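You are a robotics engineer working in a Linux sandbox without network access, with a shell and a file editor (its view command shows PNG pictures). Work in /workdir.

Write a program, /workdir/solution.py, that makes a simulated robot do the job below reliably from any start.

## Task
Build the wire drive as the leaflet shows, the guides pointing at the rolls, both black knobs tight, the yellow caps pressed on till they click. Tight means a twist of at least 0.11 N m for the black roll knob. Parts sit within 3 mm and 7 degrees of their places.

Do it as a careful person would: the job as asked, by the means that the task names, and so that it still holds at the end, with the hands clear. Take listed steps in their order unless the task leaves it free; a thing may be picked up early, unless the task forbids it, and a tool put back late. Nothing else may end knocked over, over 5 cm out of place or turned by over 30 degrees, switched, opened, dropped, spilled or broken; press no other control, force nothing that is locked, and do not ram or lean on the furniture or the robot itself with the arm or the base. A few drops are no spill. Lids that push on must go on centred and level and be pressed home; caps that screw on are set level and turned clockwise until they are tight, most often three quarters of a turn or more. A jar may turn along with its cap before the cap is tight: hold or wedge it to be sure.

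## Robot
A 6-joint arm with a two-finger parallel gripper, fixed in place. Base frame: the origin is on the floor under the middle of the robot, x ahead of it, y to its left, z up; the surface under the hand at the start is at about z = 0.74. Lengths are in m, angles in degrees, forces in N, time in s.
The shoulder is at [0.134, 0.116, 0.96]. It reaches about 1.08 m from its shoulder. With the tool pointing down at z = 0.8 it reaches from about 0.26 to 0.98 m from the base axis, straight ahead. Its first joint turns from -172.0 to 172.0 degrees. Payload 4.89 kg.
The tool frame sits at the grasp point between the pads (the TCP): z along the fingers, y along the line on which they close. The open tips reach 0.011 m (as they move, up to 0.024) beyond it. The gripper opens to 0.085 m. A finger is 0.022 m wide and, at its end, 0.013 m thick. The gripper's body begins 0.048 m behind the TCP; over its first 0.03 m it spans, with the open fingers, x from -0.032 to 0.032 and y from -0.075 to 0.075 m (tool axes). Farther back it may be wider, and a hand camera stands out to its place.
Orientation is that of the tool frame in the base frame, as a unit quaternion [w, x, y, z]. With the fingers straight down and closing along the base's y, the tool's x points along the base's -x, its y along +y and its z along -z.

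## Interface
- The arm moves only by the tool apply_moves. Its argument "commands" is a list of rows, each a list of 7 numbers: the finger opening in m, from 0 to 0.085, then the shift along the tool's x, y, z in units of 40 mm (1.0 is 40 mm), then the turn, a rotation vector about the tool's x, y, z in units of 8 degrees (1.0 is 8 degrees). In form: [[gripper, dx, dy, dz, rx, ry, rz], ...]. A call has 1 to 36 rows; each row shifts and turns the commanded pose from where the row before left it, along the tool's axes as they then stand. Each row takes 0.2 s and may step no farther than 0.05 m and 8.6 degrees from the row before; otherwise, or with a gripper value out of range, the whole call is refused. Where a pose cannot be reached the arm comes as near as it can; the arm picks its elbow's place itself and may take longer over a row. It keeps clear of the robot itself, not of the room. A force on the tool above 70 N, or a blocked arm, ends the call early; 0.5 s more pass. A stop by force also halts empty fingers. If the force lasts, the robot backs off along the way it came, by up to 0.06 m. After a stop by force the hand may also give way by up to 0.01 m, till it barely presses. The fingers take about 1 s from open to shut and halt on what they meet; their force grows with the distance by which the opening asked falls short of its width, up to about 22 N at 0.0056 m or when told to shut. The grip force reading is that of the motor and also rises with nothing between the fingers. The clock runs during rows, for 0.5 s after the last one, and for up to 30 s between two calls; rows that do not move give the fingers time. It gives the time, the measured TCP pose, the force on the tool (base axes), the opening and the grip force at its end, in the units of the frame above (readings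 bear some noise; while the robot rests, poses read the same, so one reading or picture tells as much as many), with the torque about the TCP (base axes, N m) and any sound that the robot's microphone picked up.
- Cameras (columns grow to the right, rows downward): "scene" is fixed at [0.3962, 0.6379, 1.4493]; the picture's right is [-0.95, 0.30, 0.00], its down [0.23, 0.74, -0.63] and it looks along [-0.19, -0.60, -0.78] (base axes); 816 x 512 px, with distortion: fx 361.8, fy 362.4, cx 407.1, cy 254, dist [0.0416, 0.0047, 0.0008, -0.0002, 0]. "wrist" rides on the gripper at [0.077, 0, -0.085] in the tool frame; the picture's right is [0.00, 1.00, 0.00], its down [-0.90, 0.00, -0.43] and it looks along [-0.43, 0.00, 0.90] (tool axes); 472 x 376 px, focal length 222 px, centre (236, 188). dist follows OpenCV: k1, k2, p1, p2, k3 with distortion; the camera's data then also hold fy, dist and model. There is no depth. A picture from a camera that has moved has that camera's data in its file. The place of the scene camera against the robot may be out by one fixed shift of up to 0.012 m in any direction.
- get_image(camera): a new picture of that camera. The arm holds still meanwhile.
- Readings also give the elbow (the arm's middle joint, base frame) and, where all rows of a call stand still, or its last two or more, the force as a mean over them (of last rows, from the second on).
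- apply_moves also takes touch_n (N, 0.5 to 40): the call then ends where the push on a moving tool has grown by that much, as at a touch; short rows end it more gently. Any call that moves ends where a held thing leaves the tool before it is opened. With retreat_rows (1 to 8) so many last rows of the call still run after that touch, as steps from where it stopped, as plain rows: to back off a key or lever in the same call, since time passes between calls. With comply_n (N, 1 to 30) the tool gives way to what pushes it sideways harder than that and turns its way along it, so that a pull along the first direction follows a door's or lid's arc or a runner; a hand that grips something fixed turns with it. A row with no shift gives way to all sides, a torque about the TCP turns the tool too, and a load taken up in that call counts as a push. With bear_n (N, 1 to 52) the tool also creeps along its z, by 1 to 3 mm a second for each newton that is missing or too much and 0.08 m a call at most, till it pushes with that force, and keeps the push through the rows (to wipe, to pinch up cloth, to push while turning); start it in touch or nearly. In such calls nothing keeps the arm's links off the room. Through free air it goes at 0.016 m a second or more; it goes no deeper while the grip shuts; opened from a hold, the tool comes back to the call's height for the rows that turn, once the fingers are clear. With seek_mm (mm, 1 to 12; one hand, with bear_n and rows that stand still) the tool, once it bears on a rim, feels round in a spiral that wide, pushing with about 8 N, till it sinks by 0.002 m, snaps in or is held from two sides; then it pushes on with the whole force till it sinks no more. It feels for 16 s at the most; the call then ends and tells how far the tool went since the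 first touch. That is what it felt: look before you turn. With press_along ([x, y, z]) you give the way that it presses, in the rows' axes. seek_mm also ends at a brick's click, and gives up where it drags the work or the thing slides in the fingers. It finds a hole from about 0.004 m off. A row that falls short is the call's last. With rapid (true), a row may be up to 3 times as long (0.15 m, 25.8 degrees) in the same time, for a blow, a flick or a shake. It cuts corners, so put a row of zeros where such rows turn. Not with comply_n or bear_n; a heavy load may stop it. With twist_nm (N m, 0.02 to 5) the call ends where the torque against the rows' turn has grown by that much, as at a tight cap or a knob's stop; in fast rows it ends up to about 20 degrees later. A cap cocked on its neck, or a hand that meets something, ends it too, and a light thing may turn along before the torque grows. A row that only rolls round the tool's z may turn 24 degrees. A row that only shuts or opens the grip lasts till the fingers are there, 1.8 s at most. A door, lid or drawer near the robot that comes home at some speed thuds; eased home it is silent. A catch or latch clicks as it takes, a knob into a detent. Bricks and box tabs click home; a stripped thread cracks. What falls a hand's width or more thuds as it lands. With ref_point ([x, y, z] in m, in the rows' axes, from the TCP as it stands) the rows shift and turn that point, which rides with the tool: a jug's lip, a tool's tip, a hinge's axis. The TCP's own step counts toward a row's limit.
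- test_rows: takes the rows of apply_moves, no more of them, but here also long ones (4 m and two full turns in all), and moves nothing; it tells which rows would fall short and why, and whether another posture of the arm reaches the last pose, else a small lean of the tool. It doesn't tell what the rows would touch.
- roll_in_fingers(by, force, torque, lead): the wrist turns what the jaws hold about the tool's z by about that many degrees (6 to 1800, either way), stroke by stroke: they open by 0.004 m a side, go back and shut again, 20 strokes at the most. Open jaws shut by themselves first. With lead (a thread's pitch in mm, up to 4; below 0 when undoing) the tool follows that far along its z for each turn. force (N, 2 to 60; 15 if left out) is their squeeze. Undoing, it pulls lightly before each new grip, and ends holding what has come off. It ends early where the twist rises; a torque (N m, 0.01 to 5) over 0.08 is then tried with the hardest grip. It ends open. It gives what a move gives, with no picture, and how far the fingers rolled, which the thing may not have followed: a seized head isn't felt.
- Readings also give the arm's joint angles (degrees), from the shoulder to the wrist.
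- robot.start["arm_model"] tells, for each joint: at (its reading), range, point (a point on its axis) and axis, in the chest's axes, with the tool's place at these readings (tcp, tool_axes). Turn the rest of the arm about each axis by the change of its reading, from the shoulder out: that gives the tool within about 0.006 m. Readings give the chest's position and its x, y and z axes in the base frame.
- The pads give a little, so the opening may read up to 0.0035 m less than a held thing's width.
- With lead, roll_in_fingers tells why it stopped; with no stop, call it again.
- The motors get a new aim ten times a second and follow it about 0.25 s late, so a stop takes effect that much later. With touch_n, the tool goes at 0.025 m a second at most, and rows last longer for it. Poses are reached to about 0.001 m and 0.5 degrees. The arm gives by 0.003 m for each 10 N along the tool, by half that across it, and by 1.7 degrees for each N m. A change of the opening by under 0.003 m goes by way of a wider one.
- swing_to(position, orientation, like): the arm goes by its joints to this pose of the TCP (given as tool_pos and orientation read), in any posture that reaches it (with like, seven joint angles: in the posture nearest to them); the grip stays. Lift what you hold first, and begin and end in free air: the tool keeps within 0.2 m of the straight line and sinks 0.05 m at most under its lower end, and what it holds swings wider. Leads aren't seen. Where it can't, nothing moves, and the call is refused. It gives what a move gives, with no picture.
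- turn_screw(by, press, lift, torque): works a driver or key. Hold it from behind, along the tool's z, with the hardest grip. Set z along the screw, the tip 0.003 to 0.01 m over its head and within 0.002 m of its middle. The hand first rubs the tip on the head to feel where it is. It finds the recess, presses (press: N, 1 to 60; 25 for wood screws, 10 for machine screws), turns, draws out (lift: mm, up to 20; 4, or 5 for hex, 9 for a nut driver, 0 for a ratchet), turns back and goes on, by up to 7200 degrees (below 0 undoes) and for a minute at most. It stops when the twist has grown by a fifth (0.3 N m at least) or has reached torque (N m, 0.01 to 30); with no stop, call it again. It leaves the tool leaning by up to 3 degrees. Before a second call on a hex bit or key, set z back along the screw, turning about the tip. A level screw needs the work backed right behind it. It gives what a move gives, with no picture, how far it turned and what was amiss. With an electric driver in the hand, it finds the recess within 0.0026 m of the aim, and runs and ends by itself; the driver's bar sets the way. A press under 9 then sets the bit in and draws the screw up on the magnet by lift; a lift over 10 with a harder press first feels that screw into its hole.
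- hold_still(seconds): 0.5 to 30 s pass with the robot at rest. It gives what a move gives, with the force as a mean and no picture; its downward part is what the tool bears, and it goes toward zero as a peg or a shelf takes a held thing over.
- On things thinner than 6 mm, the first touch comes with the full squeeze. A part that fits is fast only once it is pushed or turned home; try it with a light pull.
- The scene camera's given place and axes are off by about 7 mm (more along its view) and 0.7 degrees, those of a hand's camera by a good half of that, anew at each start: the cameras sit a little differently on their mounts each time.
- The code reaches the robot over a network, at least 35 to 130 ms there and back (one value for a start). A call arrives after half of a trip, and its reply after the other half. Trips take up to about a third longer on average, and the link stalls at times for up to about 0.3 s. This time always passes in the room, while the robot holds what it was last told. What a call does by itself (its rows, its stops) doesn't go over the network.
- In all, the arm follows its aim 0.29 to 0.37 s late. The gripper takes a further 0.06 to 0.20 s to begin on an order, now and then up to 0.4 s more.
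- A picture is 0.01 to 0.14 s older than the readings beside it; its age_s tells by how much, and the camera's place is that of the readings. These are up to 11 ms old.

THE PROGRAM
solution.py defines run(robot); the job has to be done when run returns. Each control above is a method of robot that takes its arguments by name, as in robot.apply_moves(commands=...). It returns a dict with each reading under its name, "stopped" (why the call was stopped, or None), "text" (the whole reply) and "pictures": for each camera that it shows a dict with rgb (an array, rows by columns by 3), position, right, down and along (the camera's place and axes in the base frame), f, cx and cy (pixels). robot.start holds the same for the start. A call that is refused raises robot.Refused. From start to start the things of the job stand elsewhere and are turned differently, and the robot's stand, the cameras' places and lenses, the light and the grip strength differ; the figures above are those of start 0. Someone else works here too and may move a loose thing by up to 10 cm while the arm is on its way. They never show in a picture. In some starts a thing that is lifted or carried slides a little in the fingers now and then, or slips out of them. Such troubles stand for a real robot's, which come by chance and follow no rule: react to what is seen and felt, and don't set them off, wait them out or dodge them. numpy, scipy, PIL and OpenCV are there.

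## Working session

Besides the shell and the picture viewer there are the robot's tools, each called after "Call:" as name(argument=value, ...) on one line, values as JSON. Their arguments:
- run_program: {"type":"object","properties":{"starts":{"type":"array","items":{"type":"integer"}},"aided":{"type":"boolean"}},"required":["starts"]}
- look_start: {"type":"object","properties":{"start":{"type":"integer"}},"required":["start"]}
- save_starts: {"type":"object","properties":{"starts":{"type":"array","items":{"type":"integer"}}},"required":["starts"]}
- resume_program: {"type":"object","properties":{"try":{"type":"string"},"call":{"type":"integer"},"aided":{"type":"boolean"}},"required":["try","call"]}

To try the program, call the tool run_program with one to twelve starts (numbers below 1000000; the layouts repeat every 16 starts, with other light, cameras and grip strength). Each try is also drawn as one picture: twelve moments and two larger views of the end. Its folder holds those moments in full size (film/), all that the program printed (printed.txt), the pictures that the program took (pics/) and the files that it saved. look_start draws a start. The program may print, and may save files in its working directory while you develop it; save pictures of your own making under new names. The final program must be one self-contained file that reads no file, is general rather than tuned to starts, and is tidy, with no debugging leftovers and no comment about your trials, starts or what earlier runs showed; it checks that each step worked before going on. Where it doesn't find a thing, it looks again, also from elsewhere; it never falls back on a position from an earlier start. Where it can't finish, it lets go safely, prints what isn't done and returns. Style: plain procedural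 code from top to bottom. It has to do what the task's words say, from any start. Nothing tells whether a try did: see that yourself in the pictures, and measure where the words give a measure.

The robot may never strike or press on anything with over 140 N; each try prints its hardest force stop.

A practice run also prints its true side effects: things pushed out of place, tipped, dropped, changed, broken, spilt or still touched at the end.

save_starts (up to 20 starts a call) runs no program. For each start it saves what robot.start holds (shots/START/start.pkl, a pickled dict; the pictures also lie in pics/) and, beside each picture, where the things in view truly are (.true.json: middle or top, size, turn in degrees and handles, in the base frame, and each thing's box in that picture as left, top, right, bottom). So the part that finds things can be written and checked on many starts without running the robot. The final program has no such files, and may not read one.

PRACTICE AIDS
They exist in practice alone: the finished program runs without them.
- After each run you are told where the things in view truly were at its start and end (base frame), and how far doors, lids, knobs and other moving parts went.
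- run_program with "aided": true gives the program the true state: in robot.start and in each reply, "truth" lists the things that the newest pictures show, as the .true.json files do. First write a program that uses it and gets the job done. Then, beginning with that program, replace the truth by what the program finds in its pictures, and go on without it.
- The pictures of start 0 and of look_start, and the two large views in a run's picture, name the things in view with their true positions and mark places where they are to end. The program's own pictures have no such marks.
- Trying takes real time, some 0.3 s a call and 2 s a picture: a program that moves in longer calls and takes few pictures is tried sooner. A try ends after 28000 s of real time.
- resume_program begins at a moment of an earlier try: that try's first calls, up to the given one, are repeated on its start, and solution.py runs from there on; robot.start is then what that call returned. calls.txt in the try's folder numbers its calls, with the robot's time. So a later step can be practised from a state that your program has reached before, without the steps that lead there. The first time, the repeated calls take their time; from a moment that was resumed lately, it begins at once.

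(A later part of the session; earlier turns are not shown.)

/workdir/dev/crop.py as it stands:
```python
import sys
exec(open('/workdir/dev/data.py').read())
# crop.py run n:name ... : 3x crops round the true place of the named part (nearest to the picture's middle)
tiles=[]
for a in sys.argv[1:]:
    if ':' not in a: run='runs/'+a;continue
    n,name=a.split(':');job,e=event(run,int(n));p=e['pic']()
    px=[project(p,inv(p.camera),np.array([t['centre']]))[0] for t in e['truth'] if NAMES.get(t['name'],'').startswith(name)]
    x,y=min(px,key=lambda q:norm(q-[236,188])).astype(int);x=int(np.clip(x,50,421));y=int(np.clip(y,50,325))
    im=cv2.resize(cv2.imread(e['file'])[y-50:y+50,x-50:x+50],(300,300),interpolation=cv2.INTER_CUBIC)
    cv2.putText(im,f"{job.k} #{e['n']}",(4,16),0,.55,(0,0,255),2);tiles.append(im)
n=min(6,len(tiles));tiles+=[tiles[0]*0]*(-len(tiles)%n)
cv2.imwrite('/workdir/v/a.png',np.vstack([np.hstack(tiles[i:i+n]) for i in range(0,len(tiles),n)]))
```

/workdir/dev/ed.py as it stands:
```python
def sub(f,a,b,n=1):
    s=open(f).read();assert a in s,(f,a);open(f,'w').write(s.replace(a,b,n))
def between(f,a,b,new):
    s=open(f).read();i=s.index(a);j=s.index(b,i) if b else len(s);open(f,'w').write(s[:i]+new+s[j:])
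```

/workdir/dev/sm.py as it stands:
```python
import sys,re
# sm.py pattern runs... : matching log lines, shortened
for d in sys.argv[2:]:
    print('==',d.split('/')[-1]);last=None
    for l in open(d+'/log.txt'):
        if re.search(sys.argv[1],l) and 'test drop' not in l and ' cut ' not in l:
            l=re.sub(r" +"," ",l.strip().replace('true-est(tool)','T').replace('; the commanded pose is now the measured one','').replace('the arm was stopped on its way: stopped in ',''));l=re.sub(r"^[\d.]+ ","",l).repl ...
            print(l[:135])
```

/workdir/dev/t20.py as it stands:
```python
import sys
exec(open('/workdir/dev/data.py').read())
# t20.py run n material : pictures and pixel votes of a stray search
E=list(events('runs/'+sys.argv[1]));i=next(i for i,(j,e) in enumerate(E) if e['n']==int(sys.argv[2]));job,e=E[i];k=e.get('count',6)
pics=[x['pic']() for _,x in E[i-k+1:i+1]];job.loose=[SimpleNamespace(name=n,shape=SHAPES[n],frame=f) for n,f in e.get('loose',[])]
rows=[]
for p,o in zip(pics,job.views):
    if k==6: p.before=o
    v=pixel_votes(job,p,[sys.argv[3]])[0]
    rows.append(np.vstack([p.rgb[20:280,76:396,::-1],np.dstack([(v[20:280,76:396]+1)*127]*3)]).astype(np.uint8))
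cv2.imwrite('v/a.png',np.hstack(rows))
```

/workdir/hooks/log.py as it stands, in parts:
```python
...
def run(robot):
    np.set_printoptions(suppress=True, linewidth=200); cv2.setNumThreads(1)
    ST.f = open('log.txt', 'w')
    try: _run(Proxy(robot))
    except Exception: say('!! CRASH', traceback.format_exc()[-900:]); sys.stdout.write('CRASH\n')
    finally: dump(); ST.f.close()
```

Call:
run_program(starts=[91,92,93,94,95,96,97,98], aided=true)

```text
start 91: the program ran to its end; ended at 2492 s after 905 calls; force stops 0; side effects: none; picture: runs/020_start91/film.png
truly, at the start (base frame, m): small pinion middle [0.351, 0.686, 0.75], turned -118.0 degrees; guide block middle [0.307, 0.494, 0.756], turned 106.0 degrees; blue inlet guide middle [0.477, 0.591, 0.747], turned -141.0 degrees; brass outlet guide middle [0.645, 0.351, 0.747], turned 170.0 degrees; large gear middle [0.287, 0.419, 0.751], turned -114.0 degrees; feed roll middle [0.204, 0.585, 0.746], turned 125.0 degrees; red pressure arm middle [0.165, 0.753, 0.749], turned 36.0 degrees; orange tensioner middle [0.575, 0.506, 0.747], turned -158.0 degrees; large gear middle [0.818, 0.372, 0.751], turned -179.0 degrees; feed roll middle [0.621, 0.182, 0.746], turned -140.0 degrees; green pressure arm middle [0.551, 0.286, 0.749], turned -114.0 degrees; orange tensioner middle [0.811, 0.177, 0.747], turned -106.0 degrees; black roll knob middle [0.43, 0.607, 0.749], turned -74.0 degrees; yellow pivot cap middle [0.27, 0.551, 0.747], turned 122.0 degrees; black roll knob middle [0.599, 0.105, 0.749], turned -121.0 degrees; yellow pivot cap middle [0.739, 0.299, 0.747], turned -71.0 degrees
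truly, at the end (base frame, m): small pinion middle [0.416, 0.374, 0.822], turned -41.0 degrees; guide block middle [0.414, 0.453, 0.819], turned 21.0 degrees; blue inlet guide middle [0.385, 0.462, 0.828], turned 135.0 degrees; brass outlet guide middle [0.504, 0.343, 0.828], turned -45.0 degrees; large gear middle [0.409, 0.412, 0.823], turned -82.0 degrees; red pressure arm middle [0.144, 0.731, 0.749], turned 27.0 degrees; orange tensioner middle [0.575, 0.506, 0.747], turned -158.0 degrees; large gear middle [0.454, 0.366, 0.823], turned 53.0 degrees; feed roll middle [0.621, 0.182, 0.746], turned -140.0 degrees; green pressure arm middle [0.551, 0.286, 0.749], turned -114.0 degrees; orange tensioner middle [0.811, 0.177, 0.747], turned -106.0 degrees; black roll knob middle [0.409, 0.412, 0.844], turned 175.0 degrees; black roll knob middle [0.488, 0.263, 0.749], turned -131.0 degrees; yellow pivot cap middle [0.739, 0.299, 0.747], turned -71.0 degrees; leaflet middle [0.633, 0.718, 0.873], turned -48.0 degrees

start 92: the program ran to its end; ended at 3030 s after 1085 calls; force stops 0; side effects: none; picture: runs/020_start92/film.png
truly, at the start (base frame, m): small pinion middle [0.744, 0.347, 0.75], turned 16.0 degrees; guide block middle [0.669, 0.387, 0.756], turned -114.0 degrees; blue inlet guide middle [0.834, 0.353, 0.747], turned 72.0 degrees; brass outlet guide middle [0.895, -0.116, 0.747], turned -165.0 degrees; large gear middle [0.841, 0.47, 0.751], turned 25.0 degrees; feed roll middle [0.72, 0.515, 0.746], turned 39.0 degrees; red pressure arm middle [0.93, 0.12, 0.749], turned 35.0 degrees; orange tensioner middle [0.907, -0.024, 0.747], turned 106.0 degrees; large gear middle [0.701, -0.057, 0.751], turned 111.0 degrees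; feed roll middle [0.674, -0.189, 0.746], turned -36.0 degrees; green pressure arm middle [0.799, -0.133, 0.749], turned -104.0 degrees; orange tensioner middle [0.848, 0.028, 0.747], turned -95.0 degrees; black roll knob middle [0.794, 0.62, 0.749], turned -160.0 degrees; yellow pivot cap middle [0.704, 0.591, 0.747], turned 78.0 degrees; black roll knob middle [0.795, -0.288, 0.749], turned 146.0 degrees; yellow pivot cap middle [0.897, -0.195, 0.747], turned 39.0 degrees
truly, at the end (base frame, m): small pinion middle [0.708, 0.17, 0.822], turned 107.0 degrees; guide block middle [0.749, 0.17, 0.828], turned -90.0 degrees; blue inlet guide middle [0.749, 0.254, 0.828], turned 90.0 degrees; brass outlet guide middle [0.748, 0.086, 0.828], turned -90.0 degrees; large gear middle [0.73, 0.202, 0.823], turned 80.0 degrees; feed roll middle [0.73, 0.201, 0.828], turned 84.0 degrees; red pressure arm middle [0.71, 0.367, 0.749], turned 8.0 degrees; orange tensioner middle [0.907, -0.024, 0.747], turned 106.0 degrees; large gear middle [0.73, 0.138, 0.823], turned 50.0 degrees; feed roll middle [0.73, 0.139, 0.828], turned 73.0 degrees; green pressure arm middle [0.776, 0.123, 0.832], turned -92.0 degrees; black roll knob middle [0.794, 0.62, 0.749], turned -160.0 degrees; yellow pivot cap middle [0.751, 0.629, 0.747], turned 98.0 degrees; black roll knob middle [0.73, 0.202, 0.844], turned 144.0 degrees; yellow pivot cap middle [0.897, -0.195, 0.747], turned 39.0 degrees; leaflet middle [1.145, 0.104, 0.873], turned -88.0 degrees

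start 93: the program ran to its end; ended at 2021 s after 727 calls; force stops 0; side effects: none; picture: runs/020_start93/film.png
truly, at the start (base frame, m): small pinion middle [0.184, 0.495, 0.75], turned 167.0 degrees; guide block middle [0.174, 0.654, 0.756], turned 139.0 degrees; blue inlet guide middle [0.281, 0.741, 0.747], turned 121.0 degrees; brass outlet guide middle [0.526, 0.463, 0.747], turned 77.0 degrees; large gear middle [0.25, 0.84, 0.751], turned -39.0 degrees; feed roll middle [-0.059, 0.673, 0.746], turned 83.0 degrees; red pressure arm middle [0.086, 0.62, 0.749], turned -77.0 degrees; orange tensioner middle [0.584, 0.2, 0.747], turned 42.0 degrees; large gear middle [0.515, 0.368, 0.751], turned -52.0 degrees; feed roll middle [0.467, 0.148, 0.746], turned -41.0 degrees; green pressure arm middle [0.436, 0.267, 0.749], turned -103.0 degrees; orange tensioner middle [0.644, 0.258, 0.747], turned -88.0 degrees; black roll knob middle [0.038, 0.786, 0.749], turned -9.0 degrees; yellow pivot cap middle [0.221, 0.678, 0.747], turned 110.0 degrees; black roll knob middle [0.555, 0.258, 0.749], turned -16.0 degrees; yellow pivot cap middle [0.6, 0.403, 0.747], turned 39.0 degrees
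truly, at the end (base frame, m): small pinion middle [0.31, 0.409, 0.822], turned -147.0 degrees; guide block middle [0.338, 0.438, 0.828], turned 135.0 degrees; blue inlet guide middle [0.279, 0.496, 0.828], turned 135.0 degrees; brass outlet guide middle [0.398, 0.378, 0.828], turned -45.0 degrees; large gear middle [0.303, 0.446, 0.823], turned -88.0 degrees; feed roll middle [0.347, 0.402, 0.828], turned -114.0 degrees; red pressure arm middle [0.324, 0.489, 0.832], turned -43.0 degrees; orange tensioner middle [0.441, 0.442, 0.83], turned 45.0 degrees; large gear middle [0.348, 0.402, 0.823], turned 37.0 degrees; feed roll middle [0.303, 0.446, 0.828], turned 71.0 degrees; green pressure arm middle [0.391, 0.423, 0.832], turned -46.0 degrees; orange tensioner middle [0.342, 0.541, 0.83], turned 45.0 degrees; black roll knob middle [0.303, 0.447, 0.844], turned 164.0 degrees; yellow pivot cap middle [0.375, 0.378, 0.819], turned 114.0 degrees; black roll knob middle [0.136, 0.451, 0.753], turned 46.0 degrees; yellow pivot cap middle [0.382, 0.458, 0.846], turned -6.0 degrees

start 94: the program ran to its end; ended at 2245 s after 844 calls; force stops 0; side effects: none; picture: runs/020_start94/film.png
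truly, at the start (base frame, m): small pinion middle [0.462, 0.126, 0.75], turned -32.0 degrees; guide block middle [0.443, 0.298, 0.756], turned -177.0 degrees; blue inlet guide middle [0.713, 0.222, 0.747], turned -26.0 degrees; brass outlet guide middle [0.642, -0.326, 0.747], turned -148.0 degrees; large gear middle [0.718, 0.352, 0.751], turned -58.0 degrees; feed roll middle [0.54, 0.22, 0.746], turned -79.0 degrees; red pressure arm middle [0.712, 0.075, 0.749], turned -103.0 degrees; orange tensioner middle [0.717, -0.409, 0.747], turned -67.0 degrees; large gear middle [0.507, -0.125, 0.751], turned 143.0 degrees; feed roll middle [0.507, -0.387, 0.746], turned 103.0 degrees; green pressure arm middle [0.703, -0.123, 0.749], turned -145.0 degrees; orange tensioner middle [0.61, -0.147, 0.747], turned 112.0 degrees; black roll knob middle [0.542, 0.274, 0.749], turned -10.0 degrees; yellow pivot cap middle [0.588, 0.333, 0.747], turned -95.0 degrees; black roll knob middle [0.551, -0.292, 0.749], turned -122.0 degrees; yellow pivot cap middle [0.632, -0.206, 0.747], turned 7.0 degrees
truly, at the end (base frame, m): small pinion middle [0.521, 0.331, 0.75], turned 0.0 degrees; guide block middle [0.549, 0.02, 0.828], turned 90.0 degrees; blue inlet guide middle [0.549, 0.104, 0.828], turned 89.0 degrees; brass outlet guide middle [0.548, -0.064, 0.828], turned -90.0 degrees; large gear middle [0.53, -0.012, 0.823], turned -174.0 degrees; feed roll middle [0.53, 0.051, 0.828], turned 129.0 degrees; red pressure arm middle [0.576, 0.067, 0.832], turned -89.0 degrees; orange tensioner middle [0.624, 0.09, 0.83], turned 0.0 degrees; large gear middle [0.53, 0.052, 0.823], turned 28.0 degrees; feed roll middle [0.53, -0.011, 0.828], turned -36.0 degrees; green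 pressure arm middle [0.575, -0.026, 0.832], turned -93.0 degrees; orange tensioner middle [0.624, -0.05, 0.83], turned 0.0 degrees; black roll knob middle [0.53, 0.052, 0.844], turned -171.0 degrees; yellow pivot cap middle [0.594, 0.036, 0.846], turned -162.0 degrees; black roll knob middle [0.643, 0.209, 0.752], turned -5.0 degrees; yellow pivot cap middle [0.594, 0.004, 0.846], turned -122.0 degrees

start 95: the program ran to its end; ended at 2352 s after 874 calls; force stops 0; side effects: none; picture: runs/020_start95/film.png
truly, at the start (base frame, m): small pinion middle [0.346, 0.29, 0.75], turned 14.0 degrees; guide block middle [0.242, 0.614, 0.756], turned -140.0 degrees; blue inlet guide middle [0.349, 0.691, 0.747], turned -36.0 degrees; brass outlet guide middle [0.67, 0.315, 0.747], turned 69.0 degrees; large gear middle [0.263, 0.437, 0.751], turned -51.0 degrees; feed roll middle [0.075, 0.567, 0.746], turned 19.0 degrees; red pressure arm middle [0.48, 0.571, 0.749], turned -69.0 degrees; orange tensioner middle [0.796, 0.293, 0.747], turned 78.0 degrees; large gear middle [0.683, 0.024, 0.751], turned -116.0 degrees; feed roll middle [0.573, 0.242, 0.746], turned 176.0 degrees; green pressure arm middle [0.61, 0.488, 0.749], turned -32.0 degrees; orange tensioner middle [0.745, 0.068, 0.747], turned -32.0 degrees; black roll knob middle [0.161, 0.59, 0.749], turned 51.0 degrees; yellow pivot cap middle [0.128, 0.618, 0.747], turned -131.0 degrees; black roll knob middle [0.58, 0.13, 0.749], turned -29.0 degrees; yellow pivot cap middle [0.87, 0.177, 0.747], turned -109.0 degrees
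truly, at the end (base frame, m): small pinion middle [0.381, 0.338, 0.822], turned -10.0 degrees; guide block middle [0.409, 0.367, 0.828], turned 135.0 degrees; blue inlet guide middle [0.35, 0.426, 0.828], turned 132.0 degrees; brass outlet guide middle [0.468, 0.308, 0.828], turned -44.0 degrees; large gear middle [0.374, 0.376, 0.823], turned 144.0 degrees; feed roll middle [0.418, 0.33, 0.828], turned 161.0 degrees; red pressure arm middle [0.242, 0.622, 0.749], turned -159.0 degrees; orange tensioner middle [0.796, 0.293, 0.747], turned 78.0 degrees; large gear middle [0.419, 0.331, 0.823], turned 156.0 degrees; feed roll middle [0.374, 0.376, 0.828], turned 121.0 degrees; green pressure arm middle [0.61, 0.488, 0.749], turned -32.0 degrees; orange tensioner middle [0.745, 0.068, 0.747], turned -32.0 degrees; black roll knob middle [0.275, 0.515, 0.753], turned -82.0 degrees; yellow pivot cap middle [0.128, 0.618, 0.747], turned -131.0 degrees; black roll knob middle [0.373, 0.376, 0.844], turned -126.0 degrees; yellow pivot cap middle [0.87, 0.177, 0.747], turned -109.0 degrees

start 96: the program ran to its end; ended at 2457 s after 904 calls; force stops 0; side effects: none; picture: runs/020_start96/film.png
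truly, at the start (base frame, m): small pinion middle [0.543, 0.122, 0.75], turned -98.0 degrees; guide block middle [0.526, 0.182, 0.756], turned 26.0 degrees; blue inlet guide middle [0.845, 0.142, 0.747], turned 168.0 degrees; brass outlet guide middle [0.77, -0.167, 0.747], turned -81.0 degrees; large gear middle [0.807, 0.029, 0.751], turned -55.0 degrees; feed roll middle [0.605, 0.306, 0.746], turned -50.0 degrees; red pressure arm middle [0.704, 0.24, 0.749], turned 32.0 degrees; orange tensioner middle [0.694, -0.315, 0.747], turned 23.0 degrees; large gear middle [0.821, -0.073, 0.751], turned -70.0 degrees; feed roll middle [0.552, -0.236, 0.746], turned 30.0 degrees; green pressure arm middle [0.674, -0.186, 0.749], turned 70.0 degrees; orange tensioner middle [0.885, -0.115, 0.747], turned 88.0 degrees; black roll knob middle [0.671, 0.369, 0.749], turned 170.0 degrees; yellow pivot cap middle [0.569, 0.397, 0.747], turned 51.0 degrees; black roll knob middle [0.695, -0.379, 0.749], turned 150.0 degrees; yellow pivot cap middle [0.78, -0.295, 0.747], turned -38.0 degrees
truly, at the end (base frame, m): small pinion middle [0.609, 0.02, 0.822], turned -116.0 degrees; guide block middle [0.648, 0.02, 0.828], turned -90.0 degrees; blue inlet guide middle [0.649, 0.104, 0.828], turned 90.0 degrees; brass outlet guide middle [0.648, -0.064, 0.828], turned -91.0 degrees; large gear middle [0.63, -0.012, 0.823], turned -148.0 degrees; feed roll middle [0.629, -0.012, 0.828], turned 96.0 degrees; red pressure arm middle [0.676, 0.067, 0.832], turned -89.0 degrees; orange tensioner middle [0.725, 0.09, 0.83], turned -1.0 degrees; large gear middle [0.63, 0.052, 0.823], turned -155.0 degrees; feed roll middle [0.63, 0.053, 0.828], turned -138.0 degrees; green pressure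 arm middle [0.676, -0.027, 0.832], turned -92.0 degrees; orange tensioner middle [0.724, -0.05, 0.83], turned 0.0 degrees; black roll knob middle [0.633, 0.311, 0.753], turned -118.0 degrees; yellow pivot cap middle [0.694, 0.036, 0.846], turned -115.0 degrees; black roll knob middle [0.63, 0.052, 0.844], turned 48.0 degrees; yellow pivot cap middle [0.694, 0.004, 0.846], turned -49.0 degrees

start 97: the program ran to its end; ended at 2136 s after 822 calls; force stops 0; side effects: none; picture: runs/020_start97/film.png
truly, at the start (base frame, m): small pinion middle [0.254, 0.701, 0.75], turned 97.0 degrees; guide block middle [0.546, 0.737, 0.756], turned -127.0 degrees; blue inlet guide middle [0.454, 0.716, 0.747], turned 88.0 degrees; brass outlet guide middle [0.728, 0.515, 0.747], turned 133.0 degrees; large gear middle [0.367, 0.674, 0.751], turned 173.0 degrees; feed roll middle [0.184, 0.894, 0.746], turned 71.0 degrees; red pressure arm middle [0.404, 0.846, 0.749], turned -138.0 degrees; orange tensioner middle [0.7, 0.604, 0.747], turned -49.0 degrees; large gear middle [0.597, 0.418, 0.751], turned 128.0 degrees; feed roll middle [0.852, 0.251, 0.746], turned -133.0 degrees; green pressure arm middle [0.864, 0.425, 0.749], turned -53.0 degrees; orange tensioner middle [0.797, 0.189, 0.747], turned 153.0 degrees; black roll knob middle [0.123, 0.786, 0.749], turned 151.0 degrees; yellow pivot cap middle [0.333, 0.733, 0.747], turned 120.0 degrees; black roll knob middle [0.709, 0.341, 0.749], turned 124.0 degrees; yellow pivot cap middle [0.907, 0.284, 0.747], turned -29.0 degrees
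truly, at the end (base frame, m): small pinion middle [0.487, 0.515, 0.822], turned 71.0 degrees; guide block middle [0.515, 0.543, 0.828], turned -45.0 degrees; blue inlet guide middle [0.456, 0.603, 0.828], turned 135.0 degrees; brass outlet guide middle [0.574, 0.484, 0.828], turned -45.0 degrees; large gear middle [0.48, 0.553, 0.823], turned 179.0 degrees; feed roll middle [0.479, 0.554, 0.828], turned -35.0 degrees; red pressure arm middle [0.217, 0.787, 0.749], turned 23.0 degrees; orange tensioner middle [0.618, 0.548, 0.83], turned 45.0 degrees; large gear middle [0.524, 0.507, 0.823], turned 136.0 degrees; feed roll middle [0.524, 0.507, 0.828], turned -178.0 degrees; green pressure arm middle [0.568, 0.53, 0.832], turned -46.0 degrees; orange tensioner middle [0.52, 0.646, 0.83], turned 45.0 degrees; black roll knob middle [0.123, 0.786, 0.749], turned 151.0 degrees; black roll knob middle [0.479, 0.553, 0.844], turned 124.0 degrees; yellow pivot cap middle [0.907, 0.284, 0.747], turned -29.0 degrees; leaflet middle [0.788, 0.731, 0.873], turned -49.0 degrees

start 98: the program ran to its end; ended at 1452 s after 621 calls; force stops 0; side effects: none; picture: runs/020_start98/film.png
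truly, at the start (base frame, m): small pinion middle [0.209, 0.681, 0.75], turned 94.0 degrees; guide block middle [0.258, 0.767, 0.756], turned -15.0 degrees; blue inlet guide middle [0.236, 0.818, 0.747], turned -146.0 degrees; brass outlet guide middle [0.589, 0.607, 0.747], turned 134.0 degrees; large gear middle [0.353, 0.898, 0.751], turned 101.0 degrees; feed roll middle [0.02, 0.747, 0.746], turned -32.0 degrees; red pressure arm middle [0.51, 0.694, 0.749], turned 152.0 degrees; orange tensioner middle [0.582, 0.546, 0.747], turned 134.0 degrees; large gear middle [0.643, 0.293, 0.751], turned 93.0 degrees; feed roll middle [0.549, 0.21, 0.746], turned -27.0 degrees; green pressure arm middle [0.44, 0.386, 0.749], turned -54.0 degrees; orange tensioner middle [0.744, 0.451, 0.747], turned 95.0 degrees; black roll knob middle [0.141, 0.773, 0.749], turned -156.0 degrees; yellow pivot cap middle [0.1, 0.825, 0.747], turned 37.0 degrees; black roll knob middle [0.524, 0.346, 0.749], turned -114.0 degrees; yellow pivot cap middle [0.645, 0.484, 0.747], turned -147.0 degrees
truly, at the end (base frame, m): small pinion middle [0.31, 0.55, 0.822], turned -172.0 degrees; guide block middle [0.338, 0.579, 0.828], turned -45.0 degrees; blue inlet guide middle [0.279, 0.638, 0.828], turned 135.0 degrees; brass outlet guide middle [0.398, 0.52, 0.828], turned -45.0 degrees; large gear middle [0.348, 0.544, 0.823], turned 35.0 degrees; feed roll middle [0.348, 0.544, 0.828], turned 93.0 degrees; red pressure arm middle [0.324, 0.631, 0.832], turned -44.0 degrees; orange tensioner middle [0.343, 0.682, 0.83], turned 45.0 degrees; large gear middle [0.303, 0.588, 0.823], turned -157.0 degrees; feed roll middle [0.303, 0.588, 0.828], turned 77.0 degrees; green pressure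 arm middle [0.39, 0.565, 0.832], turned -46.0 degrees; orange tensioner middle [0.442, 0.583, 0.83], turned 45.0 degrees; black roll knob middle [0.303, 0.588, 0.844], turned 151.0 degrees; yellow pivot cap middle [0.359, 0.622, 0.846], turned 11.0 degrees; black roll knob middle [0.524, 0.346, 0.749], turned -114.0 degrees; yellow pivot cap middle [0.382, 0.6, 0.846], turned 61.0 degrees
```

```bash
cd /workdir
python3 dev/sm.py "DROPPED|STRAY|EXAM|!!|GAVE|SEAT.*False|FINAL.*False|LOGERR|FETCH lean[1-9]" runs/020_start9[1345] | sed -E 's/ dyaw -?[0-9]+//'
```

```text
== 020_start91
#39 !! put_down something lies where the block was to be put down
#42 !! put_down something lies where the block was to be put down
#45 !! put_down something lies where the block was to be put down
#48 !! put_down something lies where the block was to be put down
#50 !! put_down row 11: the held thing left the tool
#50 !! do_step the block could not be fitted
#50 GAVE UP block the block could not be fitted
#66 DROPPED pinion [-8 -17]
#87 STRAY pinion True False [-16 -9 14] s0.47 sc0.96 lean91 T [0.8 1 -0.4] tilt=90
#87 grip FETCH lean91 t15 w29 o43 m-11
#110 EXAM pinion True True [-266 148 -62] s0.59 sc0.98 lean0 T [-0.3 -0 0.7] tilt=0
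#145 !! lower_into the gear did not go into its seat
#166 !! lower_into the gear did not go into its seat
#187 !! lower_into the gear did not go into its seat
#207 !! lower_into the gear did not go into its seat
#228 !! lower_into the gear did not go into its seat
#228 !! do_step the gear could not be fitted
#228 GAVE UP gear the gear could not be fitted
#239 !! bring_over row 3: the held thing left the tool
#252 EXAM gear True True [381 0 -61] s0.69 sc0.85 lean0 T [-0.9 -0.6 0.1] tilt=0
#321 SEAT brass guide False s0.50 mm3.8 [0.5 -0.5 1.9 1.1] T [0.8 0.9 -0.3] tilt=0
#321 !! fit_part the brass guide does not seem to be in its seat
#333 STRAY brass guide True False [84 19 16] s0.53 sc0.87 lean1 T [1 0.9 0 ] tilt=0
#349 DROPPED knob [147 -42]
#362 EXAM knob True True [-155 154 -63] s0.64 sc0.99 lean0 T [-0.3 -0.2 0.1] tilt=0
#406 DROPPED red arm [-316 58]
#419 EXAM red arm True False [-332 71 -63] s0.68 sc0.85 lean1 T [0.3 -0.6 0.3] tilt=0
#419 grip FETCH lean1 t0 w14 o28 m13
#440 EXAM red arm True False [-451 79 -63] s0.66 sc0.85 lean0 T [0 -0.9 0.5] tilt=0
#460 EXAM red arm True False [-420 69 -63] s0.66 sc0.84 lean0 T [1 -0.7 -0 ] tilt=0
#480 EXAM red arm True False [-445 39 -63] s0.67 sc0.85 lean1 T [-0.3 -0 0.2] tilt=0
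#480 grip FETCH lean1 t0 w14 o28 m14
#500 EXAM red arm True False [-452 79 -63] s0.67 sc0.85 lean0 T [-0.1 -1.6 0.3] tilt=0
#520 EXAM red arm True False [-420 69 -63] s0.65 sc0.84 lean0 T [0.7 -1 0.4] tilt=0
#530 !! take_part the red arm could not be gripped for fitting
#540 EXAM red arm True False [-445 39 -63] s0.66 sc0.85 lean1 T [0.6 0.2 0.2] tilt=0
#540 grip FETCH lean1 t0 w14 o28 m14
#560 EXAM red arm True False [-450 80 -63] s0.66 sc0.85 lean0 T [0.2 -1.2 0.6] tilt=0
#580 EXAM red arm True False [-420 69 -63] s0.65 sc0.85 lean0 T [1 -0.9 0.2] tilt=0
#600 EXAM red arm True False [-445 38 -63] s0.67 sc0.85 lean1 T [0.4 -0.4 0.2] tilt=0
#600 grip FETCH lean1 t0 w14 o28 m14
#620 EXAM red arm True False [-452 80 -63] s0.66 sc0.85 lean1 T [0.1 -1.2 0.5] tilt=0
#620 grip FETCH lean1 t0 w28 o42 m13
#640 EXAM red arm True False [-420 69 -63] s0.66 sc0.84 lean0 T [1 -0.9 0.1] tilt=0
#650 !! take_part the red arm could not be gripped for fitting
#660 EXAM red arm True False [-445 38 -63] s0.66 sc0.85 lean0 T [0.1 -0.6 0.2] tilt=0
#680 EXAM red arm True False [-452 80 -63] s0.67 sc0.85 lean1 T [-0.3 -0.8 0.3] tilt=0
#680 grip FETCH lean1 t0 w28 o42 m13
#700 EXAM red arm True False [-421 69 -63] s0.66 sc0.85 lean0 T [0.4 -1.5 0.3] tilt=0
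#720 EXAM red arm True False [-445 38 -63] s0.67 sc0.85 lean1 T [0.1 -0.6 0.1] tilt=0
#720 grip FETCH lean1 t0 w14 o28 m14
#740 EXAM red arm True False [-452 79 -63] s0.66 sc0.85 lean0 T [0.4 -1.5 0.3] tilt=0
#760 EXAM red arm True False [-420 69 -63] s0.65 sc0.85 lean1 T [0.8 -1 0.1] tilt=0
#760 grip FETCH lean1 t0 w14 o28 m14
#770 !! take_part the red arm could not be gripped for fitting
#780 EXAM red arm True False [-445 38 -63] s0.66 sc0.85 lean1 T [0.5 -0.4 0.1] tilt=0
#780 grip FETCH lean1 t0 w14 o28 m14
#800 EXAM red arm True False [-451 80 -63] s0.67 sc0.85 lean1 T [0.3 -0.6 0.3] tilt=0
#800 grip FETCH lean1 t0 w28 o42 m13
#820 EXAM red arm True False [-420 68 -63] s0.66 sc0.85 lean0 T [0.4 -1.6 0 ] tilt=0
#841 EXAM red arm True False [-445 38 -63] s0.66 sc0.85 lean0 T [-0.1 -0.2 0.1] tilt=0
#861 EXAM red arm True False [-452 79 -63] s0.67 sc0.85 lean0 T [-0.2 -0.9 0.6] tilt=0
#882 EXAM red arm True False [-419 69 -63] s0.65 sc0.84 lean0 T [0.7 -1.5 0.2] tilt=0
#892 !! take_part the red arm could not be gripped for fitting
#892 !! do_step the red arm could not be fitted
#892 GAVE UP red arm the red arm could not be fitted
== 020_start93
#82 DROPPED gear [97 20]
#95 EXAM gear True True [-347 242 -61] s0.62 sc0.82 lean0 T [0.5 -0.5 -0.4] tilt=0
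#122 EXAM gear True True [226 78 -61] s0.63 sc0.79 lean0 T [-1 -1.1 -0.1] tilt=0
#133 DROPPED gear [111 32]
#148 EXAM gear True False [271 114 -58] s0.55 sc0.97 lean141 T [-0 -1.5 0 ] tilt=142
#148 grip FETCH lean141 t38 w50 o64 m-22
#168 EXAM gear True True [456 154 -61] s0.64 sc0.82 lean0 T [-0.9 -1 -0.1] tilt=0
#218 DROPPED roll [-301 -66]
#231 EXAM roll True True [-282 -91 -66] s0.74 sc0.93 lean0 T [0.3 -0.6 -0.2] tilt=0
#306 DROPPED knob [-92 -5]
#327 STRAY knob True False [-91 -11 10] s0.41 sc0.96 lean6 T [1.1 1.2 0.9] tilt=0
#327 grip FETCH lean6 t0 w26 o40 m7
#348 EXAM knob True True [-459 54 -63] s0.61 sc0.99 lean0 T [1.2 -0.9 -0.5] tilt=0
#387 DROPPED red arm [-222 11]
#400 EXAM red arm True False [-226 -52 -63] s0.62 sc0.95 lean176 T [1.3 -0.8 -0.3] tilt=175
#400 grip FETCH lean176 t30 w28 o42 m-40
#411 !! put_down something lies where the red arm was to be put down
#426 EXAM red arm True False [-297 21 -49] s0.51 sc0.69 lean90 T [0.6 -0.5 -0.5] tilt=90
#426 grip FETCH lean90 t38 w28 o42 m6
#447 EXAM red arm True False [-297 -8 -63] s0.60 sc0.85 lean1 T [1.8 -1.3 -0.2] tilt=0
#447 grip FETCH lean1 t0 w28 o42 m13
#455 !! put_down row 3: the held thing left the tool
#468 EXAM red arm True False [-301 -12 -63] s0.61 sc0.85 lean0 T [1.5 -0.8 -0.2] tilt=0
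#489 EXAM red arm True False [-339 -10 -63] s0.61 sc0.86 lean1 T [0.6 -0.9 -0 ] tilt=0
#489 grip FETCH lean1 t0 w14 o28 m13
#509 EXAM red arm True True [-363 20 -63] s0.62 sc0.85 lean0 T [-1.9 1 0.6] tilt=0
#568 SEAT tensioner False s0.57 mm4.4 [1.2 -0.2 1.5 -0.4] T [-0.4 1 -0 ] tilt=0
#568 !! fit_part the tensioner does not seem to be in its seat
#580 STRAY tensioner True False [-70 95 18] s0.48 sc0.66 lean3 T [1 1.1 0.1] tilt=0
#601 SEAT tensioner False s0.56 mm4.4 [1.3 -0.1 1.4 0.3] T [-0 1 -0] tilt=0
#601 !! fit_part the tensioner does not seem to be in its seat
#613 STRAY tensioner True False [70 95 19] s0.44 sc0.66 lean1 T [0.8 -0.1 0.5] tilt=0
#628 DROPPED cap [65 3]
#649 STRAY cap True False [68 3 7] s0.33 sc0.91 lean72 T [0.5 0.4 -0.1] tilt=0
#649 !! choose_grip the cap lies where it can't be gripped
#661 STRAY cap True False [68 3 7] s0.31 sc0.89 lean87 T [0.7 0.5 -0.2] tilt=0
#661 !! choose_grip the cap lies where it can't be gripped
#673 STRAY cap True False [69 4 10] s0.31 sc0.89 lean49 T [3 -0.1 2.3] tilt=0
#673 !! choose_grip the cap lies where it can't be gripped
#685 STRAY cap True False [68 4 8] s0.32 sc0.89 lean114 T [1.3 -0.3 0.8] tilt=0
#685 !! choose_grip the cap lies where it can't be gripped
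#685 !! do_step the cap could not be fitted
#685 GAVE UP cap the cap could not be fitted
#695 EXAM cap True True [209 179 -66] s0.65 sc0.98 lean0 T [-0.2 -1 -1.1] tilt=0
== 020_start94
#41 DROPPED block [64 9]
#62 STRAY block True False [55 23 8] s0.43 sc0.56 lean88 T [0.1 -0.2 -0.2] tilt=90
#62 grip FETCH lean88 t0 w15 o29 m-24
#71 !! grasp the fingers did not shut on the block 0.0
#83 STRAY block True False [56 23 8] s0.46 sc0.59 lean88 T [-0.7 -0.2 -0 ] tilt=90
#83 grip FETCH lean88 t38 w15 o29 m-44
#104 EXAM block True True [237 -0 -56] s0.52 sc0.63 lean0 T [-0.2 0.9 -0.1] tilt=0
#127 !! grasp the pinion is no longer where it was seen
#151 !! fit_part row 10: the held thing left the tool
#164 EXAM pinion True True [-375 1 -62] s0.41 sc0.84 lean0 T [-0.2 0.6 0.2] tilt=0
#166 !! grasp the pinion is no longer where it was seen
#176 EXAM pinion True True [-375 1 -62] s0.40 sc0.80 lean0 T [-0.3 0.3 0.3] tilt=0
#178 !! grasp the pinion is no longer where it was seen
#188 EXAM pinion False None [-316 -13 -51] s0.20 sc-0.44 lean23
#198 EXAM pinion True True [-311 -11 -62] s0.42 sc0.90 lean0 T [-0.1 1 0.2] tilt=0
#200 !! grasp the pinion is no longer where it was seen
#200 !! do_step the pinion could not be fitted
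#200 GAVE UP pinion the pinion could not be fitted
#215 DROPPED gear [-304 171]
#228 EXAM gear True True [145 -22 -61] s0.46 sc0.82 lean0 T [0.2 1.1 -0.6] tilt=0
#258 EXAM gear True True [-304 172 -61] s0.47 sc0.79 lean0 T [-1 0.9 -0.3] tilt=0
#307 DROPPED roll [364 -15]
#320 EXAM roll True True [360 -21 -66] s0.65 sc0.94 lean0 T [0.2 0.6 -0.3] tilt=0
#394 !! tighten the knob came off its stud
#406 STRAY knob True False [-23 32 13] s0.34 sc0.83 lean89 T [-0.3 -0.4 -0 ] tilt=90
#406 !! choose_grip the knob lies where it can't be gripped
#418 STRAY knob True False [-23 33 13] s0.34 sc0.85 lean86 T [-0.4 -0.9 -0.3] tilt=90
#418 !! choose_grip the knob lies where it can't be gripped
#430 STRAY knob True False [-23 33 13] s0.36 sc0.83 lean88 T [-0.4 -0.7 -0.3] tilt=90
#430 grip FETCH lean88 t-15 w26 o40 m-45
#451 EXAM knob True True [-254 10 -63] s0.53 sc0.98 lean0 T [-0.4 0.2 -0.3] tilt=0
#521 DROPPED green arm [-10 7]
#540 STRAY green arm True False [-32 19 36] s0.38 sc0.73 lean17 T [0.4 -1.6 0.1] tilt=17
#540 grip FETCH lean17 t0 w20 o34 m2
#562 EXAM green arm True False [-208 20 -63] s0.51 sc0.90 lean0 T [0.2 0.8 -0.2] tilt=0
#583 EXAM green arm True False [-207 21 -63] s0.52 sc0.90 lean1 T [0.4 1.4 -0.2] tilt=0
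#583 grip FETCH lean1 t0 w28 o42 m13
#604 EXAM green arm True False [-205 22 -63] s0.49 sc0.90 lean0 T [0.4 0.5 -0.1] tilt=0
#625 EXAM green arm True False [-214 -17 -63] s0.46 sc0.90 lean0 T [-0.6 0.2 -0.2] tilt=0
#647 EXAM green arm True True [-204 23 -63] s0.50 sc0.90 lean0 T [-0 3.7 -0 ] tilt=0
#687 !! bring_over row 12: the held thing left the tool
#700 EXAM tensioner True True [292 170 -65] s0.31 sc0.85 lean0 T [-0.6 2 -0.6] tilt=111
#729 EXAM tensioner True True [166 83 -65] s0.30 sc0.87 lean0 T [0.3 2.2 0.2] tilt=0
#752 EXAM tensioner True True [201 3 -65] s0.34 sc0.86 lean0 T [2.3 -0.3 -0.2] tilt=0
#800 DROPPED cap [153 90]
#813 EXAM cap True True [147 101 -66] s0.52 sc0.98 lean0 T [-0.3 0.4 -1.2] tilt=0
== 020_start95
#79 DROPPED gear [-46 69]
#92 EXAM gear True True [-153 -33 -61] s0.65 sc0.86 lean0 T [-0.6 1.2 -0.4] tilt=0
#115 EXAM gear True True [-199 1 -61] s0.67 sc0.82 lean0 T [-0.9 1.3 -0.2] tilt=0
#142 EXAM gear False None [-399 379 -62] s0.15 sc1.00 lean5
#166 !! locate the gear was not found
#178 STRAY gear True False [-45 65 21] s0.57 sc0.75 lean0 T [-0.2 -1.3 0 ] tilt=0
#200 EXAM gear True True [-202 61 -61] s0.67 sc0.84 lean0 T [-0.7 1.1 -0.3] tilt=0
#212 DROPPED gear [-189 60]
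#225 EXAM gear True True [-192 62 -61] s0.65 sc0.83 lean0 T [-0.8 1.6 -0.2] tilt=0
#271 !! bring_over row 1: the held thing left the tool
#284 EXAM roll True True [-379 -73 -66] s0.76 sc0.92 lean0 T [-1.8 0.7 0.2] tilt=0
#316 DROPPED blue guide [-234 200]
#329 EXAM blue guide True True [-250 203 -65] s0.64 sc0.97 lean0 T [-0.5 3.5 -1.1] tilt=28
#368 !! lower_into the brass guide did not go into its seat
#408 DROPPED knob [-70 51]
#427 STRAY knob True False [-51 33 12] s0.26 sc0.90 lean13 T [0.5 -0.5 -1.5] tilt=90
#427 grip FETCH lean13 t0 w26 o40 m-19
#447 EXAM knob True True [288 -31 -63] s0.63 sc0.99 lean0 T [-0 1.3 -0.3] tilt=0
#488 DROPPED red arm [-96 219]
#501 EXAM red arm True False [-75 213 -63] s0.67 sc0.85 lean1 T [-0.5 2 -0.3] tilt=0
#501 grip FETCH lean1 t0 w14 o28 m12
#522 EXAM red arm True False [-206 173 -64] s0.65 sc0.85 lean1 T [-1.7 0.8 -0.3] tilt=0
#522 grip FETCH lean1 t0 w28 o42 m13
#542 EXAM red arm True False [-178 150 -63] s0.66 sc0.85 lean1 T [-0.5 0.4 0.1] tilt=0
#542 grip FETCH lean1 t0 w14 o28 m14
#563 EXAM red arm True False [-210 132 -64] s0.66 sc0.85 lean0 T [-1 1.6 -0.3] tilt=0
#583 EXAM red arm True False [-237 173 -64] s0.66 sc0.85 lean0 T [-1.3 0.5 -0.3] tilt=0
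#604 EXAM red arm True False [-207 152 -63] s0.65 sc0.84 lean0 T [-0.1 0.9 -0.2] tilt=0
#615 !! take_part the red arm could not be gripped for fitting
#625 EXAM red arm True False [-211 134 -64] s0.66 sc0.85 lean0 T [-1.2 1.7 -0.2] tilt=0
#646 EXAM red arm True False [-237 174 -63] s0.66 sc0.85 lean0 T [-1.2 0.3 -0.1] tilt=0
#667 EXAM red arm True False [-209 152 -63] s0.65 sc0.85 lean1 T [-1.1 0.5 0.1] tilt=0
#667 grip FETCH lean1 t0 w14 o28 m13
#688 EXAM red arm True False [-211 132 -64] s0.67 sc0.85 lean0 T [-1 1.6 -0.4] tilt=0
#709 EXAM red arm True False [-235 170 -63] s0.67 sc0.85 lean0 T [-1.8 0.8 -0 ] tilt=0
#730 EXAM red arm True False [-208 151 -63] s0.65 sc0.84 lean1 T [-1 0.7 -0 ] tilt=0
#730 grip FETCH lean1 t0 w14 o28 m13
#741 !! take_part the red arm could not be gripped for fitting
#751 EXAM red arm True False [-210 130 -63] s0.67 sc0.85 lean0 T [-1.3 1.3 -0.1] tilt=0
#772 EXAM red arm True False [-235 172 -63] s0.66 sc0.85 lean1 T [-1 1.2 -0.2] tilt=0
#772 grip FETCH lean1 t0 w28 o42 m13
#794 EXAM red arm True False [-208 151 -63] s0.65 sc0.85 lean1 T [-0.3 0.9 -0.3] tilt=0
#794 grip FETCH lean1 t0 w14 o28 m14
#800 !! grasp the fingers met something beside the red arm
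#810 EXAM red arm True False [-208 152 -63] s0.67 sc0.85 lean0 T [-0.2 1 0.1] tilt=0
#830 EXAM red arm True False [-298 70 -63] s0.66 sc0.85 lean0 T [-1.6 1.9 -0 ] tilt=0
#852 EXAM red arm True False [-330 111 -64] s0.68 sc0.85 lean1 T [-2 0 -0] tilt=0
#852 grip FETCH lean1 t0 w28 o42 m13
#860 !! put_down row 11: the held thing left the tool
#860 !! do_step the red arm could not be fitted
#860 GAVE UP red arm the red arm could not be fitted
```

```bash
cd /workdir && wc -l src/*.py hooks/*.py
```

```text
    70 src/00_head.py
   119 src/10_shapes.py
   118 src/20_arm.py
   176 src/30_see.py
   104 src/40_drive.py
   220 src/50_parts.py
   180 src/55_anyhow.py
   181 src/60_plan.py
   199 src/70_pick.py
   281 src/80_fit.py
    30 hooks/drop.py
    15 hooks/h1.py
    87 hooks/h2.py
   101 hooks/h3.py
    11 hooks/h4.py
   101 hooks/h5.py
    16 hooks/h6.py
    66 hooks/log.py
     1 hooks/only.py
    10 hooks/truth.py
  2086 total
```

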